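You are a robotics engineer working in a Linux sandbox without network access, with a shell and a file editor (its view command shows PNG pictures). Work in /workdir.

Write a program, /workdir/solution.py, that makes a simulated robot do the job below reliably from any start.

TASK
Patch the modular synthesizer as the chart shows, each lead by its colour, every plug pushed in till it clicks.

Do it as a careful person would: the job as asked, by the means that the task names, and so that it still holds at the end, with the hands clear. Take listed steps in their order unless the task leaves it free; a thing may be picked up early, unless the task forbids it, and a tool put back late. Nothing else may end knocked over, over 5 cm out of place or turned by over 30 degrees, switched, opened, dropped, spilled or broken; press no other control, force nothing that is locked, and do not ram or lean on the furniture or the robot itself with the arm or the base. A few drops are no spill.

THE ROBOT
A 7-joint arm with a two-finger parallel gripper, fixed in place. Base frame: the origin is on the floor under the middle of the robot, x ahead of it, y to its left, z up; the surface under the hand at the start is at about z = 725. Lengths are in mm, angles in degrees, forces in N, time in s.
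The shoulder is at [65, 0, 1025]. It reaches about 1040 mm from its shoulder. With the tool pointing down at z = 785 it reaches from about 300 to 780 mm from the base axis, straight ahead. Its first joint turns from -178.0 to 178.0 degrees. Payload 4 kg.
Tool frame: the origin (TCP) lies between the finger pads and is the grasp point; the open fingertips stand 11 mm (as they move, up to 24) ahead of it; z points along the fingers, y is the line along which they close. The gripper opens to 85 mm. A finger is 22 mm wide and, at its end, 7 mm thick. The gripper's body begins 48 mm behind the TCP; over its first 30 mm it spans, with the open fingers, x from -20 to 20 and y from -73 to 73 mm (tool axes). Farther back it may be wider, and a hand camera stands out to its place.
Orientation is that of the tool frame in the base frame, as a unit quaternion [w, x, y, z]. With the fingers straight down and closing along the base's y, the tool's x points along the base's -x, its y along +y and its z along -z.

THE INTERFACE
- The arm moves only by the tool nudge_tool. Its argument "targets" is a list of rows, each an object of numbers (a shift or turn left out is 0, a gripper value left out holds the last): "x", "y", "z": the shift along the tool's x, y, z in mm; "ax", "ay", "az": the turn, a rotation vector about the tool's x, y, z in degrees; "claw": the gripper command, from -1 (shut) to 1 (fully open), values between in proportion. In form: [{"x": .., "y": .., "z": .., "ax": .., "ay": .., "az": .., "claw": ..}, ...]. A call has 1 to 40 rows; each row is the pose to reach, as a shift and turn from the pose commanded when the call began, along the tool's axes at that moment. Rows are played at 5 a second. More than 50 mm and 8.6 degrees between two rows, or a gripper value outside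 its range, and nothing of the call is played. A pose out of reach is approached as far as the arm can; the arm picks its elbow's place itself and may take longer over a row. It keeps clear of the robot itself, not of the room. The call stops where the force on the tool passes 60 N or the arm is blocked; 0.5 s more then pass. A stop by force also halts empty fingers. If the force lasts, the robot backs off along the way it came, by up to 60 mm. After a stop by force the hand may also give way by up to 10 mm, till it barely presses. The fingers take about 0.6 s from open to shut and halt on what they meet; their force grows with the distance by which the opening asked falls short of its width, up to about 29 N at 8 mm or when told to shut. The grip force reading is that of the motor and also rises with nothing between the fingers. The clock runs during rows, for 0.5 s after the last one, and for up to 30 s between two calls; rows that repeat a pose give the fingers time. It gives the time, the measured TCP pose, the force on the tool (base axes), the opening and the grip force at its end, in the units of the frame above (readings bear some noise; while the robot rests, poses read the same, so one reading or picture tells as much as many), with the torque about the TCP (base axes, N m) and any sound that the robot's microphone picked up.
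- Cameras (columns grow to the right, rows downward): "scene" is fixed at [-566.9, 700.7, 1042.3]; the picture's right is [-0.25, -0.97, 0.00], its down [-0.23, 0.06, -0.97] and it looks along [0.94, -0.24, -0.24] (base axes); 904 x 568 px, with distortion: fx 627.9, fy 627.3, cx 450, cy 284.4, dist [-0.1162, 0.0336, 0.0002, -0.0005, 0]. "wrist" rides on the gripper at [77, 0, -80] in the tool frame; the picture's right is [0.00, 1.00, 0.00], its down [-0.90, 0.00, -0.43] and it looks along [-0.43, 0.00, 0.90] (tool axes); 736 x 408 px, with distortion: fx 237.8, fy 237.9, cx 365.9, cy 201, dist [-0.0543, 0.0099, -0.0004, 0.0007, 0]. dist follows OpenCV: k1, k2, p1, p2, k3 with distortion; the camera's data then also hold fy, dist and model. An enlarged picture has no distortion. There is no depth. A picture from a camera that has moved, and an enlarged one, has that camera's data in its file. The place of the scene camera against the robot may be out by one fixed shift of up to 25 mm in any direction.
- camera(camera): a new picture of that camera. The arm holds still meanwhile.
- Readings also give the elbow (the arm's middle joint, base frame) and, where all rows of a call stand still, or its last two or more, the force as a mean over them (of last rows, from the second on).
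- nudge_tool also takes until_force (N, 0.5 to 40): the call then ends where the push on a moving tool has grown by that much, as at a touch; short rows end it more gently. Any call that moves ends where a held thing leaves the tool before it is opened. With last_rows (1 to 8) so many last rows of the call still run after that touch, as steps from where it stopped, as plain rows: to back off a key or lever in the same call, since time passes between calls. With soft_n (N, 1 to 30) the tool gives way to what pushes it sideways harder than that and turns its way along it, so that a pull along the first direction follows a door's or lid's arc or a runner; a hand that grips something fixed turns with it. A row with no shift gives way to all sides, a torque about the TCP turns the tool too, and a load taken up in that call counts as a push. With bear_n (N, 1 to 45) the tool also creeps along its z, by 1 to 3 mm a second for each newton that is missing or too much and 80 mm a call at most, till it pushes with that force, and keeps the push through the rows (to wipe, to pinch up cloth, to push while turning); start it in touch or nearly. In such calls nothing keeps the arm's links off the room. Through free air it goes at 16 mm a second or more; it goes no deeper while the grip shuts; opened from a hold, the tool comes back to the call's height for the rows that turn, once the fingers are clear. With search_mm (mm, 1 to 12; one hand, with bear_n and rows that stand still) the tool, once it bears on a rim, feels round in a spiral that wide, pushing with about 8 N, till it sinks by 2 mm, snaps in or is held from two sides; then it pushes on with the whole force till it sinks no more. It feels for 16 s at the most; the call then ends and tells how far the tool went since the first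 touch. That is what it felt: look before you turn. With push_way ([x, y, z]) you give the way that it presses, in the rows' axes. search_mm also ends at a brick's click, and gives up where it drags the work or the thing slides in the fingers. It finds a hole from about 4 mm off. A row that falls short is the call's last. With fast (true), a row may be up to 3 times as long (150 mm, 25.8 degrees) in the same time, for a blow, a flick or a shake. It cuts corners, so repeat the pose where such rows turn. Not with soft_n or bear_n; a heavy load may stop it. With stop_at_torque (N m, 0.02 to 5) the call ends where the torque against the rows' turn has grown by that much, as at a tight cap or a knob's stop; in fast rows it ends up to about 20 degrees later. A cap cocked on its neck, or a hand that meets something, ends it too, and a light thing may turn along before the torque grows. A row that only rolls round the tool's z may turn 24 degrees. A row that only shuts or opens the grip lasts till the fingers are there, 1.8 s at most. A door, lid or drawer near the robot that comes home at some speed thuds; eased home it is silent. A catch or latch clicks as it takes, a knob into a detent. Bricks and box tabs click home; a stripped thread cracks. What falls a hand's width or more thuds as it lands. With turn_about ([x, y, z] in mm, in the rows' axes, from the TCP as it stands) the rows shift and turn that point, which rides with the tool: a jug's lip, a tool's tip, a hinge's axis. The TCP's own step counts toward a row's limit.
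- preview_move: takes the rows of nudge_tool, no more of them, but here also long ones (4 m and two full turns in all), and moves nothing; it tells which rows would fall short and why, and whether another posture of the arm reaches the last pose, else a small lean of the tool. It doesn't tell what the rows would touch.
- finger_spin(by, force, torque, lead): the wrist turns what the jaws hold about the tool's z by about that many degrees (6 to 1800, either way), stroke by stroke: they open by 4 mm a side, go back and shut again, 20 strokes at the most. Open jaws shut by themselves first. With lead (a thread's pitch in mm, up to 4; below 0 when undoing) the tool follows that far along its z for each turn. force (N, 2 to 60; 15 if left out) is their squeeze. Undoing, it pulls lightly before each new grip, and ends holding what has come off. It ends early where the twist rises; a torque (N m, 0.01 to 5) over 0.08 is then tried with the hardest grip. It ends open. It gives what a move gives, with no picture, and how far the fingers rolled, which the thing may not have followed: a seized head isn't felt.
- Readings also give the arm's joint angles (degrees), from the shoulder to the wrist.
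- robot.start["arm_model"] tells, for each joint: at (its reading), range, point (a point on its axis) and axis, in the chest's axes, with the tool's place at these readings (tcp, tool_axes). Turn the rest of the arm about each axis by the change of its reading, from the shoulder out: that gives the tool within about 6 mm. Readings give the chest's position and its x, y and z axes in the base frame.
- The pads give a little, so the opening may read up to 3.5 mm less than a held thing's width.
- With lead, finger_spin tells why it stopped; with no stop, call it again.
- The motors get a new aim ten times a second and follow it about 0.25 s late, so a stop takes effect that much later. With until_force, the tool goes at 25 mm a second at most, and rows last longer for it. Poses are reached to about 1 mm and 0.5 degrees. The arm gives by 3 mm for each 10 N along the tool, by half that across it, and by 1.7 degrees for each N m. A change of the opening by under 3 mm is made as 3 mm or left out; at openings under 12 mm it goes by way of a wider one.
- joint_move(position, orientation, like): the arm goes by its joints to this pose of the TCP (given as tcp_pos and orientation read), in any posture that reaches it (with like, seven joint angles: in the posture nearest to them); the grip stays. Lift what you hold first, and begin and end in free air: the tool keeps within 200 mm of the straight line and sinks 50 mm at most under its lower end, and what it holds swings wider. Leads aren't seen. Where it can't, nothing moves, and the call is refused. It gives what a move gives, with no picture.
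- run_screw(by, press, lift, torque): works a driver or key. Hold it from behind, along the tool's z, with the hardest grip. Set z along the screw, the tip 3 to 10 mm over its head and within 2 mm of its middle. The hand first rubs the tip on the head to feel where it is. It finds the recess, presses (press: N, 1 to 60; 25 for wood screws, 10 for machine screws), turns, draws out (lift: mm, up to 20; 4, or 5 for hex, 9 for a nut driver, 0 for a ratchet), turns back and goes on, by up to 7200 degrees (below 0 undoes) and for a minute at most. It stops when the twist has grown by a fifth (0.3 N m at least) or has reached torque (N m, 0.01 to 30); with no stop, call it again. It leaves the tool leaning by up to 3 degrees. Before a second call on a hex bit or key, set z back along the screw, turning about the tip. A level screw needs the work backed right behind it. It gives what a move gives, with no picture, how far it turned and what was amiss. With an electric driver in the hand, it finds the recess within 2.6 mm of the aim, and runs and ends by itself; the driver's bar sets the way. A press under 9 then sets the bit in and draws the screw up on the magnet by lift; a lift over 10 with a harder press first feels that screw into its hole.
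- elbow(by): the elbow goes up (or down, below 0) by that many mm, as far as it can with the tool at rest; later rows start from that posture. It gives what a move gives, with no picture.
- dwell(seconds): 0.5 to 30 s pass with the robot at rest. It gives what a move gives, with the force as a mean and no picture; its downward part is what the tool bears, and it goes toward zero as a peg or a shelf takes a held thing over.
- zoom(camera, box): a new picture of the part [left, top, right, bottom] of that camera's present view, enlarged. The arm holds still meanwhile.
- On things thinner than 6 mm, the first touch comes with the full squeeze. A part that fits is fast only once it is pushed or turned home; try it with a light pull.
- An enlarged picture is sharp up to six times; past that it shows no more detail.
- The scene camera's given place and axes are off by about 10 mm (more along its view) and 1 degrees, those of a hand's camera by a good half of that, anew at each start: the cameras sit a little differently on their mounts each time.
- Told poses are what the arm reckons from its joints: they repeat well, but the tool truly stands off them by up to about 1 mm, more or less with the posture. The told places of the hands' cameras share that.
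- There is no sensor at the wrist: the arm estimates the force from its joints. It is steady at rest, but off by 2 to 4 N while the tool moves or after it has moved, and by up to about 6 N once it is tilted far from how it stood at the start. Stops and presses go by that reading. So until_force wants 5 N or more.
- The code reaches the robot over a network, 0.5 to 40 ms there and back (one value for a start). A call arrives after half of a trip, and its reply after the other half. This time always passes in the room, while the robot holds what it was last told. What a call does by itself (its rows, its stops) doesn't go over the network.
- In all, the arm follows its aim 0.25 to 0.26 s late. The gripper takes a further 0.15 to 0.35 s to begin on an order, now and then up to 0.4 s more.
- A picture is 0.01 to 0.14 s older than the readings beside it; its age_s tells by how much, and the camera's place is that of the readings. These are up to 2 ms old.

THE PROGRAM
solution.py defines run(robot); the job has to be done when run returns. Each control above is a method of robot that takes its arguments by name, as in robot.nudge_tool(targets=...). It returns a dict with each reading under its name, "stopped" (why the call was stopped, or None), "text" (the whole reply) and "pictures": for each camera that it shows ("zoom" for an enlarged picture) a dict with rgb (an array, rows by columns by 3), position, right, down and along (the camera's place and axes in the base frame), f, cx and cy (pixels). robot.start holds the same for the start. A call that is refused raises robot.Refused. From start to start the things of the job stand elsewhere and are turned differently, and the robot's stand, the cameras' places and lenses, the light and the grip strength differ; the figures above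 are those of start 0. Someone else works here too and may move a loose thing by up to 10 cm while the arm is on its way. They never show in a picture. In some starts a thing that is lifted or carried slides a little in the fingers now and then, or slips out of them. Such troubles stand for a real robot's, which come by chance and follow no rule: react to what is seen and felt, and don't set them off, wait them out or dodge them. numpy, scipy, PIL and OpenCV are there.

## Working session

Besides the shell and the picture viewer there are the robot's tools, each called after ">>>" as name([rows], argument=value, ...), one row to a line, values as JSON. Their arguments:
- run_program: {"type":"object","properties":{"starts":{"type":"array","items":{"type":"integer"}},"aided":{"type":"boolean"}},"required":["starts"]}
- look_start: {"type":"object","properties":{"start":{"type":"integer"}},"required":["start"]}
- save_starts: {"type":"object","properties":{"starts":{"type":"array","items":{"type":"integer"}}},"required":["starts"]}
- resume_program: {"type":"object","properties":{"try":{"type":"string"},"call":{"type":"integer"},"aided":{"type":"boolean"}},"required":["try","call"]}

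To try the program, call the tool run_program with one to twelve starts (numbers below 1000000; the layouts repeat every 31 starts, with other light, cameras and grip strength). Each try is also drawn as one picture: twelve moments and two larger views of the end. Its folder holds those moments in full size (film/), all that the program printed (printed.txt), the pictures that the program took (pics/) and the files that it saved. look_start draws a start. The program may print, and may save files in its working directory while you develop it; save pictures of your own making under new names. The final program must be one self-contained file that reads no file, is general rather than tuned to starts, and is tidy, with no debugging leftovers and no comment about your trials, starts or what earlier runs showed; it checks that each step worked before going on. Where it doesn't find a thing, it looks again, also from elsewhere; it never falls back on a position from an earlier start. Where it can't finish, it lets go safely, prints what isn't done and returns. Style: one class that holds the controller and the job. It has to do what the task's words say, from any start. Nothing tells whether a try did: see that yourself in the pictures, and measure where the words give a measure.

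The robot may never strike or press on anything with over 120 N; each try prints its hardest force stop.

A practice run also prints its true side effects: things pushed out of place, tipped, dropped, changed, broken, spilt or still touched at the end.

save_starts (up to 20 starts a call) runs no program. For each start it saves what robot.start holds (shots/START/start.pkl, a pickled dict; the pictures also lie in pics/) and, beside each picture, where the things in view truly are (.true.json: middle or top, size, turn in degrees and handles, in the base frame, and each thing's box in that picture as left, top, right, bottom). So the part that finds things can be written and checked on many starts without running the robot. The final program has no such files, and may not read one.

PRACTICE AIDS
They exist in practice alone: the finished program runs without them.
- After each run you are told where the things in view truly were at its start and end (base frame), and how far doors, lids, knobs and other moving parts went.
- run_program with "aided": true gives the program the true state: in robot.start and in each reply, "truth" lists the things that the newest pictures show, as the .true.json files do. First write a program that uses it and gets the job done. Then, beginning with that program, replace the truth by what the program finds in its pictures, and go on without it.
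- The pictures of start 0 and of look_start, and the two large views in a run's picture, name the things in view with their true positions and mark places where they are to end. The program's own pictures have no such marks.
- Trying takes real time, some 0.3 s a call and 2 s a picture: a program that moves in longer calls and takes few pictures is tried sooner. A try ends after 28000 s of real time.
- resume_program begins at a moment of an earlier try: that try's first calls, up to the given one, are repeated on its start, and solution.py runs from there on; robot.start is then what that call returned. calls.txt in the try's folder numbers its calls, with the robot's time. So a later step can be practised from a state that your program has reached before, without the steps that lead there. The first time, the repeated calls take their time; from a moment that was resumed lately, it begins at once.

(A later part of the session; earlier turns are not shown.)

View /workdir/m.jpg

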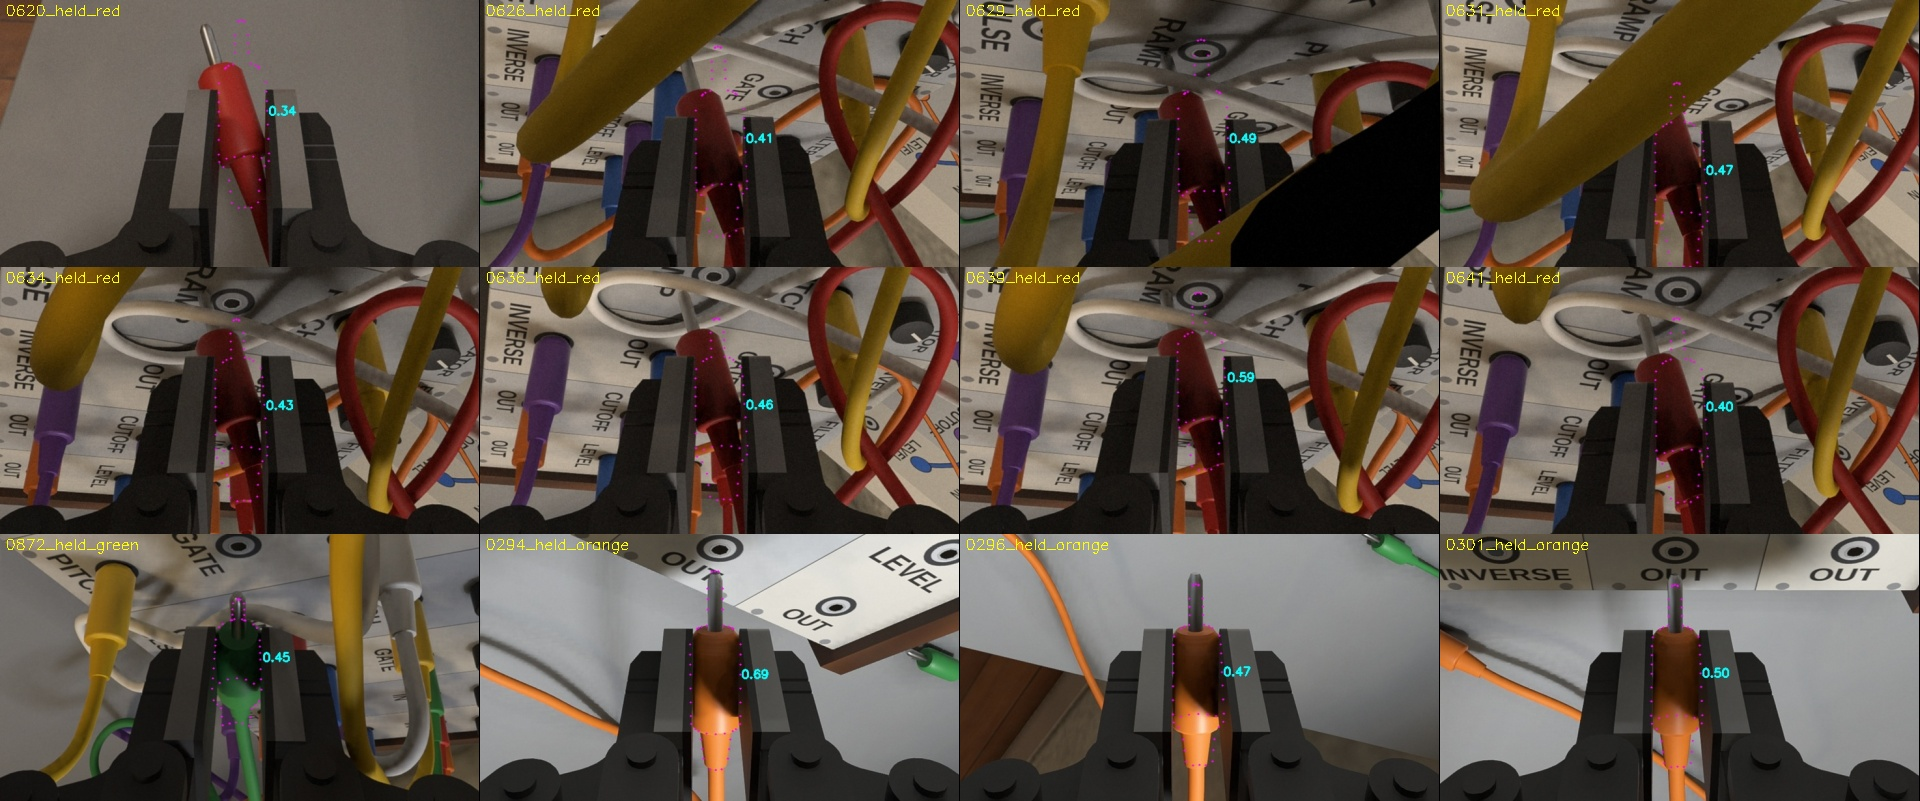

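```bash
cd /workdir; ls; wc -l core.py; sed -n 1,420p core.py
```

```text
__pycache__
ba0.py
core.py
core_old.py
core_v1.py
dev.py
devrun.py
ed.py
ed1.py
empty.pkl
exp.py
f0.py
lg.sh
m.jpg
mont.py
pic.sh
pics
previews.pkl
resume.json
runs
shots
solution.py
start0
sum.sh
t.py
t2.py
t3.py
t4.py
t5.py
t6.py
te.py
th.py
v
1709 core.py
"""Patches a modular synthesizer as its chart shows. Lengths are in mm, forces in N."""
import numpy as np
import cv2
from scipy.optimize import least_squares
from scipy.spatial.transform import Rotation

UP = np.array([0., 0., 1.])

# The arm: its joints' axes when it stands upright, the elbow's swings that plans allow, and the top of the mast by it.
JOINT_AXES = np.array([(0, 0, 1), (0, 1, 0), (0, 0, -1), (0, 1, 0), (0, 0, -1), (0, 1, 0), (0, 0, -1)], float)
SWIVELS = np.radians(np.arange(-24, 25, 6.))
MAST_TOP = np.array([-35., 152., 1200.])

# The synthesizer. Its axes: u to the right, v to the back, and up (on the panel: out of the panel).
SLOPE = np.radians(20)
PANEL_OVER_TABLE = 56.
TABLE_HEIGHT = 725.
JACKS = {(c, r): np.array([50 * (c - 2.5), 40. * (1 - r), 0.])
         for c in range(6) for r in range(3) if (c, r) != (0, 2)}
KNOBS = np.array([[50 * (c - 2.5), 68., 6.] for c in range(6)])

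# The chart draws the same jacks on a board that leans behind the synthesizer.
CHART_SPOTS = np.array([(55. * (c - 2.5), 72 + 43. * (2 - r), 0.) for c, r in JACKS])
CHART_SIZE = 212., 305.

# A plug, measured from the middle of its barrel toward its tip. Rims are (place, radius).
TIP = 26.
SEATED, DETENT = 14., 7.5
BARREL = np.array([(12, 4.5), (10, 6), (-11, 6), (-12, 5.2)])
PIN = np.array([(TIP, 0.8), (TIP - 2, 1.75)])
SIDE, FRONT, REAR, METAL, POINT, INNER = range(6)
PART_WEIGHTS = np.array([0.7, 1., 1., 1., 1.4, 0.8])
FLANKS = ([(t, 6, SIDE) for t in (-9.5, -6, -2.5, 1, 3.5, 6, 8.5)] + [(t, 1.75, METAL) for t in (17, 19.5, 22)]
          + [(t, 4 + 0.12 * (t + 12), REAR) for t in (-15.5, -18, -20.5)])
CURVES = ((BARREL, (-50, -35, -20, -10, 10, 20, 35, 50), FRONT), (BARREL, (120, 138, -120, -138), REAR),
          (PIN, (-60, -30, 0, 30, 60), POINT))
STEPS = (-11.5, 5.7, (-45, -22, 0, 22, 45)), (-22, 2.8, (-30, 0, 30))
HUES = {'red': (3, 11), 'orange': (24, 10), 'yellow': (47, 13), 'green': (130, 32), 'blue': (219, 20),
        'purple': (268, 27)}

# What it costs to take a plug at these angles from behind: the steeper, the lower the hand leans over the panel.
STEEPNESS = {30: 0, 35: 4, 40: 14, 45: 28}
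# Angles of grasps that only serve to lay a plug down anew; below 0 the hand camera is on the cable's side.
FROM_ABOVE = 45, 60, 75, 90, 105, 120, -60, -75, -105
# Openings of the fingers.
OPEN, CAGE, HOLDING = 22., 18., 12.
# How far a plug is carried from the jack that holds its twin.
TETHER = 300.


def unit(v):
    v = np.asarray(v, float)
    return v / np.maximum(np.linalg.norm(v, axis=-1, keepdims=True), 1e-9)


def norm(v):
    return np.linalg.norm(v, axis=-1)


def between(a, b):
    return np.degrees(np.arccos(np.clip(np.sum(unit(a) * unit(b), -1), -1, 1)))


def turn(vector):
    return Rotation.from_rotvec(vector).as_matrix()


def rotvec(matrix):
    return Rotation.from_matrix(matrix).as_rotvec()


def about_z(angle):
    c, s, o = np.cos(angle), np.sin(angle), np.zeros_like(angle)
    return np.stack([c, -s, o, s, c, o, o, o, o + 1], -1).reshape(np.shape(angle) + (3, 3))


def about_y(angle):
    c, s, o = np.cos(angle), np.sin(angle), np.zeros_like(angle)
    return np.stack([c, o, s, o, o + 1, o, -s, o, c], -1).reshape(np.shape(angle) + (3, 3))


def frame(z, x):
    """Axes with this z, and x as near as can be to the given one."""
    z, x = np.broadcast_arrays(unit(z), x)
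    x = unit(x - z * np.sum(x * z, -1, keepdims=True))
    return np.stack([x, np.cross(z, x), z], -1)


def level_axes(yaw):
    back = np.array([np.cos(yaw), np.sin(yaw), 0.])
    return np.column_stack([np.cross(back, UP), back, UP])


def panel_axes(yaw):
    return level_axes(yaw) @ turn([SLOPE, 0, 0])


def project(view, points):
    v = (points - view['eye']) @ view['axes']
    depth = np.maximum(v[..., 2], 1)
    x, y = v[..., 0] / depth, v[..., 1] / depth
    if 'dist' in view:
        k1, k2, p1, p2, k3 = view['dist']
        r = np.minimum(x * x + y * y, 6)
        s = 1 + r * (k1 + r * (k2 + r * k3))
        x, y = (x * s + 2 * p1 * x * y + p2 * (r + 2 * x * x),
                y * s + p1 * (r + 2 * y * y) + 2 * p2 * x * y)
    return np.stack([view['cx'] + view['f'] * x, view['cy'] + view.get('fy', view['f']) * y], -1)


def rays(view, pixels):
    """The lines of sight through pixels, each as long as a unit of depth."""
    matrix = np.array([[view['f'], 0, view['cx']], [0, view.get('fy', view['f']), view['cy']], [0, 0, 1.]])
    flat = cv2.undistortPoints(np.array(pixels, float).reshape(-1, 1, 2), matrix,
                               np.array(view.get('dist', np.zeros(5)), float))[:, 0]
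    return np.column_stack([flat, np.ones(len(flat))]) @ view['axes'].T


def sample(image, view, points, outside=0.):
    uv = project(view, points).astype(np.float32)
    shape = uv.shape[:-1]
    count = int(np.prod(shape))
    width = min(count, 1024)
    flat = np.resize(uv.reshape(-1, 2), (-(-count // width), width, 2))
    values = cv2.remap(image, flat, None, cv2.INTER_LINEAR, borderValue=(outside,) * 4)
    return values.reshape((-1,) + image.shape[2:])[:count].reshape(shape + image.shape[2:])


def sheet(origin, a, b, along_a, along_b):
    return origin + along_a[None, :, None] * a + along_b[:, None, None] * b


def disc(size):
    return cv2.getStructuringElement(cv2.MORPH_ELLIPSE, (size, size))


def fingertip(opening):
    """How far the fingertips stand ahead of the TCP."""
    return 24 - 57 * (1 - np.sqrt(1 - ((opening / 2 - 6.2) / 57) ** 2))


def hand_boxes(opening):
    """The hand as boxes in the tool's axes: [box, low or high corner, axis]."""
    h, t = opening / 2, fingertip(opening)
    paired = [((-11, h, t - 38), (11, h + 7, t)), ((-8, h + 7, t - 45), (8, h + 14, t - 16))]
    return np.array(paired + [((a[0], -b[1], a[2]), (b[0], -a[1], b[2])) for a, b in paired] + [
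        ((-20, -h - 33, t - 65), (20, h + 33, t - 42)), ((-20, -h - 48, t - 80), (20, h + 48, t - 65)),
        ((-20, -70, -100), (20, 70, t - 80)), ((-36, -40, -160), (36, 40, -92)), ((-36, -36, -335), (36, 36, -160)),
        ((20, -15, -110), (94, 15, -79)), ((-53, -18, -115), (-29, 18, -80)), ((32, -48, -157), (75, 48, -135))], float)


def hand_points(opening):
    """Points along the edges of the hand's boxes."""
    points = []
    for low, high in hand_boxes(opening):
        step = 12 + 0.2 * max(-high[2], 0)
        ticks = [np.linspace(a, b, 1 + int(np.ceil((b - a) / step))) for a, b in zip(low, high)]
        grid = np.stack(np.meshgrid(*ticks), -1).reshape(-1, 3)
        points.append(grid[(np.isclose(grid, low) | np.isclose(grid, high)).sum(1) >= 2])
    return np.vstack(points)


def box_distance(offsets):
    """Distance from a convex solid, given the distances from its faces along the last axis."""
    return norm(np.maximum(offsets, 0)) + np.minimum(offsets.max(-1), 0)


class Patcher:
    def __init__(self, robot):
        self.robot = robot
        self.reading = robot.start
        self.aim = self.pose()
        self.opening = robot.start['opening']
        model = robot.start['arm_model']
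        points = np.array(model['point']) @ np.array(robot.start['chest axes']) + robot.start['chest position']
        self.joint_range = np.array(model['range'])
        self.shoulder = np.r_[points[0, :2], points[1, 2]]
        self.links = norm(np.diff([points[1], points[3], points[5], self.aim[0]], axis=0))
        self.flange = np.eye(3)
        self.flange = self.tool_axes(np.array(model['at'])).T @ self.aim[1]
        self.mount_error = np.zeros(6)
        wrist = self.make_view(robot.start['pictures']['wrist'])
        self.lens = {k: wrist[k] for k in ('f', 'fy', 'cx', 'cy', 'dist') if k in wrist}
        self.size = np.array(wrist['rgb'].shape[1::-1], float)
        p, r = self.aim
        self.told_mount = r.T @ (wrist['eye'] - p), r.T @ wrist['axes']
        self.origin = self.yaw = None
        self.chart = np.array([0., 150., 0., np.radians(63)])
        self.patch = {}
        self.plugged = {}
        self.unclicked = set()
        self.loose = {}
        self.overview = self.tether = None
        self.tried = []
        self.clicked = self.popped = False

    def note(self, *words):  #dev
        pass  #dev

    def show(self, name, view, plugs=(), marks=(), dots=()):  #dev
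        pass  #dev

    # ---- The arm

    def command(self, control, **arguments):
        """Calls a control of the robot, keeps its readings, and notes a plug's click or its popping out."""
        self.reading = getattr(self.robot, control)(**arguments)
        heard = str(self.reading.get('heard'))
        if heard != 'None': self.note('HEARD', heard)
        self.clicked |= 'snap' in heard or 'click' in heard
        self.popped |= 'pop' in heard

    def pose(self):
        w, x, y, z = self.reading['orientation']
        return np.array(self.reading['tcp_pos'], float), Rotation.from_quat([x, y, z, w]).as_matrix()

    def joints(self):
        return np.array(self.reading['joint angles'], float)

    def force(self):
        return np.array(self.reading['wrist_force'], float)

    def tool_axes(self, q):
        q = np.radians(q)
        return (about_z(q[..., 0]) @ about_y(q[..., 1]) @ about_z(-q[..., 2]) @ about_y(q[..., 3])
                @ about_z(-q[..., 4]) @ about_y(q[..., 5]) @ about_z(-q[..., 6]) @ self.flange)

    def skeleton(self, q):
        """A point on each joint's axis and then the TCP; the joints' axes; and the tool's axes."""
        points, axes, r = [self.shoulder], [], np.eye(3)
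        for angle, axis, length in zip(np.radians(q), JOINT_AXES, np.insert(self.links, (0, 0, 1, 2), 0)):
            axes.append(r @ axis)
            r = r @ cv2.Rodrigues(angle * axis)[0]
            points.append(points[-1] + length * r[:, 2])
        return np.array(points), np.array(axes), r @ self.flange

    def arm_room(self, elbow, wrist, tcp):
        """How clear the forearm and the hand are of the wall, the mast and the arm's own foot."""
        def from_post(point, top):
            return np.hypot(norm((point - top)[..., :2]), np.maximum(point[..., 2] - top[2], 0))

        rooms = [self.wall_distance(elbow) - 55, self.wall_distance(wrist) - 50,
                 from_post((wrist + 2 * tcp) / 3, self.shoulder) - 130]
        rooms += [from_post(point, MAST_TOP) - 85 for point in ((elbow + 2 * wrist) / 3, wrist, (wrist + tcp) / 2, tcp)]
        return np.min(np.broadcast_arrays(*rooms), 0)

    def droop(self, points):
        """How far the elbow of a skeleton stands under the highest place it could swing to."""
        line, out = unit(points[5] - points[0]), points[3] - points[0]
        out = out - line * (out @ line)
        return norm(out) * norm(line[:2]) - out[2]

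    def postures(self, p, r):
        """For each pose, the joint angles of the postures that reach it, and how cramped each of them is."""
        a, b, c = self.links
        reach = (p - c * r[..., 2] - self.shoulder)[:, None]
        span, line = norm(reach), unit(reach)
        bend = np.arccos(np.clip((span ** 2 - a * a - b * b) / (2 * a * b), -1, 1))
        lift = np.arctan2(b * np.sin(bend), a + b * np.cos(bend))[..., None]
        high = unit(UP - line * line[..., 2:])
        out = np.cos(SWIVELS)[:, None] * high + np.sin(SWIVELS)[:, None] * np.cross(line, high)
        upper, hinge = np.cos(lift) * line + np.sin(lift) * out, np.cross(out, line)
        q1, q2 = np.arctan2(upper[..., 1], upper[..., 0]), np.arccos(np.clip(upper[..., 2], -1, 1))
        behind = np.cos(q1 - np.arctan2(line[..., 1], line[..., 0])) < -0.3
        q1, q2 = np.where(behind, q1 - np.pi * np.sign(q1), q1), np.where(behind, -q2, q2)
        axes = about_z(q1) @ about_y(q2)
        q3 = np.arctan2(np.sum(hinge * axes[..., 0], -1), np.sum(hinge * axes[..., 1], -1))
        q4 = bend + 0 * q3
        rest = np.swapaxes(axes @ about_z(-q3) @ about_y(q4), -1, -2) @ (r @ self.flange.T)[:, None]
        q = np.degrees(np.concatenate([np.stack([
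            q1, q2, q3, q4, -np.arctan2(side * rest[..., 1, 2], side * rest[..., 0, 2]),
            side * np.arccos(np.clip(rest[..., 2, 2], -1, 1)),
            -np.arctan2(side * rest[..., 2, 1], -side * rest[..., 2, 0])], -1) for side in (1, -1)], 1))
        room = (np.minimum(q - self.joint_range[:, 0], self.joint_range[:, 1] - q) * [1, 2, 1, 3, .6, 2, .7]).min(-1)
        clear = self.arm_room(self.shoulder + a * upper, self.shoulder + reach, p[:, None])
        room = np.minimum(room, np.tile(clear, 2) / 2)
        return q, np.where(room < 3, np.inf, np.maximum(30 - room, 0) + 0.05 * np.abs(q[..., [4, 6]]).sum(-1)
                           + 0.5 * np.abs(np.degrees(np.tile(SWIVELS, 2))))

    def posture(self, p, r, near):
        """For each pose, the best posture to go to from the joint angles near, and its cost."""
        q, cost = self.postures(p, r)
        cost = cost + 0.08 * norm((q - near) * [1, 1, 1, 1, 1, 1, 0.7])
        best = cost.argmin(1)
        return q[np.arange(len(q)), best], cost.min(1)

    @staticmethod
    def rows(start, poses, step=40., swing=8.):
        """Poses along straight lines from start through the given ones."""
        out = []
        p0, r0 = start
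        for p, r in poses:
            w = rotvec(r0.T @ r)
            n = int(np.ceil(max(1, norm(p - p0) / step, np.degrees(norm(w)) / swing) - 1e-6))
            out += [(p0 + (p - p0) * i / n, r0 @ turn(w * i / n)) for i in range(1, n + 1)]
            p0, r0 = p, r
        return out

    def rehearse(self, q, rows):
        """Plays rows on a model of the arm, which takes the shortest steps of its joints.

        Gives the last joint angles and the number of rows before the elbow wants raising; None if the arm can't follow.
        """
        pause = len(rows)
        points, axes, tool = self.skeleton(q)
        least = min(self.arm_room(*points[3::2]) - 5, 0)
        limits = np.minimum(self.joint_range[:, 0] + 2, q - 1), np.maximum(self.joint_range[:, 1] - 2, q + 1)
        for k, (p, r) in enumerate(rows):
            raising = self.droop(points) > 50
            pause = min(pause, max(k, 4)) if raising else pause
            for step in range(30):
                jacobian = np.vstack([np.cross(axes, points[7] - points[:7]).T, 300 * axes.T])
                error = np.r_[p - points[7], 300 * rotvec(r @ tool.T)]
                change = jacobian.T @ np.linalg.solve(jacobian @ jacobian.T + 25 * np.eye(6), error)
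                if raising and step > 1 and self.droop(points) > 14:
                    free = np.linalg.svd(jacobian)[2][-1]
                    change += 0.12 * free * np.sign(free[1] * np.cross(axes[1], points[3] - points[0])[2])
                elif norm(error) < 3 or step > 3 + 26 * raising:
                    break
                q = q + np.degrees(change) * min(1, 0.3 / np.abs(change).max())
                points, axes, tool = self.skeleton(q)
            if norm(error) > 8 or np.any(q < limits[0]) or np.any(q > limits[1]) or self.arm_room(*points[3::2]) < least:
                return None
        return q, pause

    def can_follow(self, q, start, path):
        """The joint angles at the end of a path, or None if there is no path or the arm can't follow it."""
        rehearsal = path and self.rehearse(q, self.rows(start, path))
        return rehearsal[0] if rehearsal else None

    def relative(self, poses):
        p0, r0 = self.aim
        keys = 'x', 'y', 'z', 'ax', 'ay', 'az'
        return [dict(zip(keys, map(float, np.r_[r0.T @ (p - p0), np.degrees(rotvec(r0.T @ r))])))
                for p, r in poses]

    def in_reach(self, poses):
        try:
            text = self.robot.preview_move(targets=self.relative(poses[::-1 - len(poses) // 40][::-1]))['text']
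        except self.robot.Refused as refusal:
            self.note('preview refused', refusal)
            return False
        if 'fall short' in text: self.note('   preview', len(poses), text[:200])
        return 'fall short' not in text

    def move(self, *poses, step=40., swing=8., settle=0, **options):
        """Goes through the poses; tells whether the arm got to the last without being stopped."""
        path = self.rows(self.aim, poses, step, swing) + [poses[-1]] * settle
        for i in range(0, len(path), 21):
            part = path[i:i + 21]
            self.command('nudge_tool', targets=self.relative(part), **options)
            self.aim = part[-1]
            if self.reading['stopped'] or self.off(self.aim) > 30:
                self.note('   move ended', str(self.reading['stopped'])[:90], self.off(self.aim), self.force(), self.joints())
                self.aim = self.pose()
                return False
        return True

    def travel(self, path, step=40., swing=8.):
        """Follows a path through the air, each leg checked beforehand, and raises the elbow between the legs."""
        rows = self.rows(self.aim, path, step, swing)
        while rows:
            self.raise_elbow()
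            rehearsal = self.rehearse(self.joints(), rows)
            if not rehearsal:
                self.note('   rehearsal failed', len(rows))
                return False
            count = rehearsal[1] if rehearsal[1] < len(rows) - 2 else len(rows)
            leg, rows = rows[:count], rows[count:]
            if not (self.in_reach(leg) and self.move(*leg, settle=1)):
                return False
        return True

    def shift(self, by, **options):
        return self.move((self.aim[0] + by, self.aim[1]), **options)

    def off(self, pose):
        p, r = self.pose()
        return norm(p - pose[0]) + 150 * norm(rotvec(r.T @ pose[1]))

    def fingers(self, opening):
        self.opening = max(opening, HOLDING)
        self.command('nudge_tool', targets=[{'claw': float(np.clip(opening / 42.5 - 1, -1, 1))}])
        return self.reading['opening']

    def raise_elbow(self):
        """Swings the elbow back to the top, if it has drifted to one side."""
        if self.droop(self.skeleton(self.joints())[0]) > 35:
            before, t = self.joints(), self.reading['t']  #dev
            try:
                self.command('elbow', by=300.)
            except self.robot.Refused:
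                pass
            self.note('elbow', before, self.joints(), self.reading['t'] - t, self.off(self.aim))

    def jump(self, p, r, q):
        """Goes to a pose by the joints, which also unwinds the arm."""
        x, y, z, w = Rotation.from_matrix(r).as_quat()
        try:
            self.command('joint_move', position=[float(v) for v in p], like=[float(v) for v in q],
                         orientation=[float(v) for v in (w, x, y, z)])
        except self.robot.Refused as refusal:
            self.note('jump refused', refusal)
            return False
        arrived = self.off((p, r)) < 15
        self.aim = (p, r) if arrived else self.pose()
        return arrived

    # ---- What stands in the hand's way

    def on_panel(self, local):
        return self.origin + np.asarray(local, float) @ panel_axes(self.yaw).T

    def on_table(self, local):
        return self.origin - UP * PANEL_OVER_TABLE + np.asarray(local, float) @ level_axes(self.yaw).T

    def table_place(self, points):
        return (points - self.origin + UP * PANEL_OVER_TABLE) @ level_axes(self.yaw)

    def normal(self):
```

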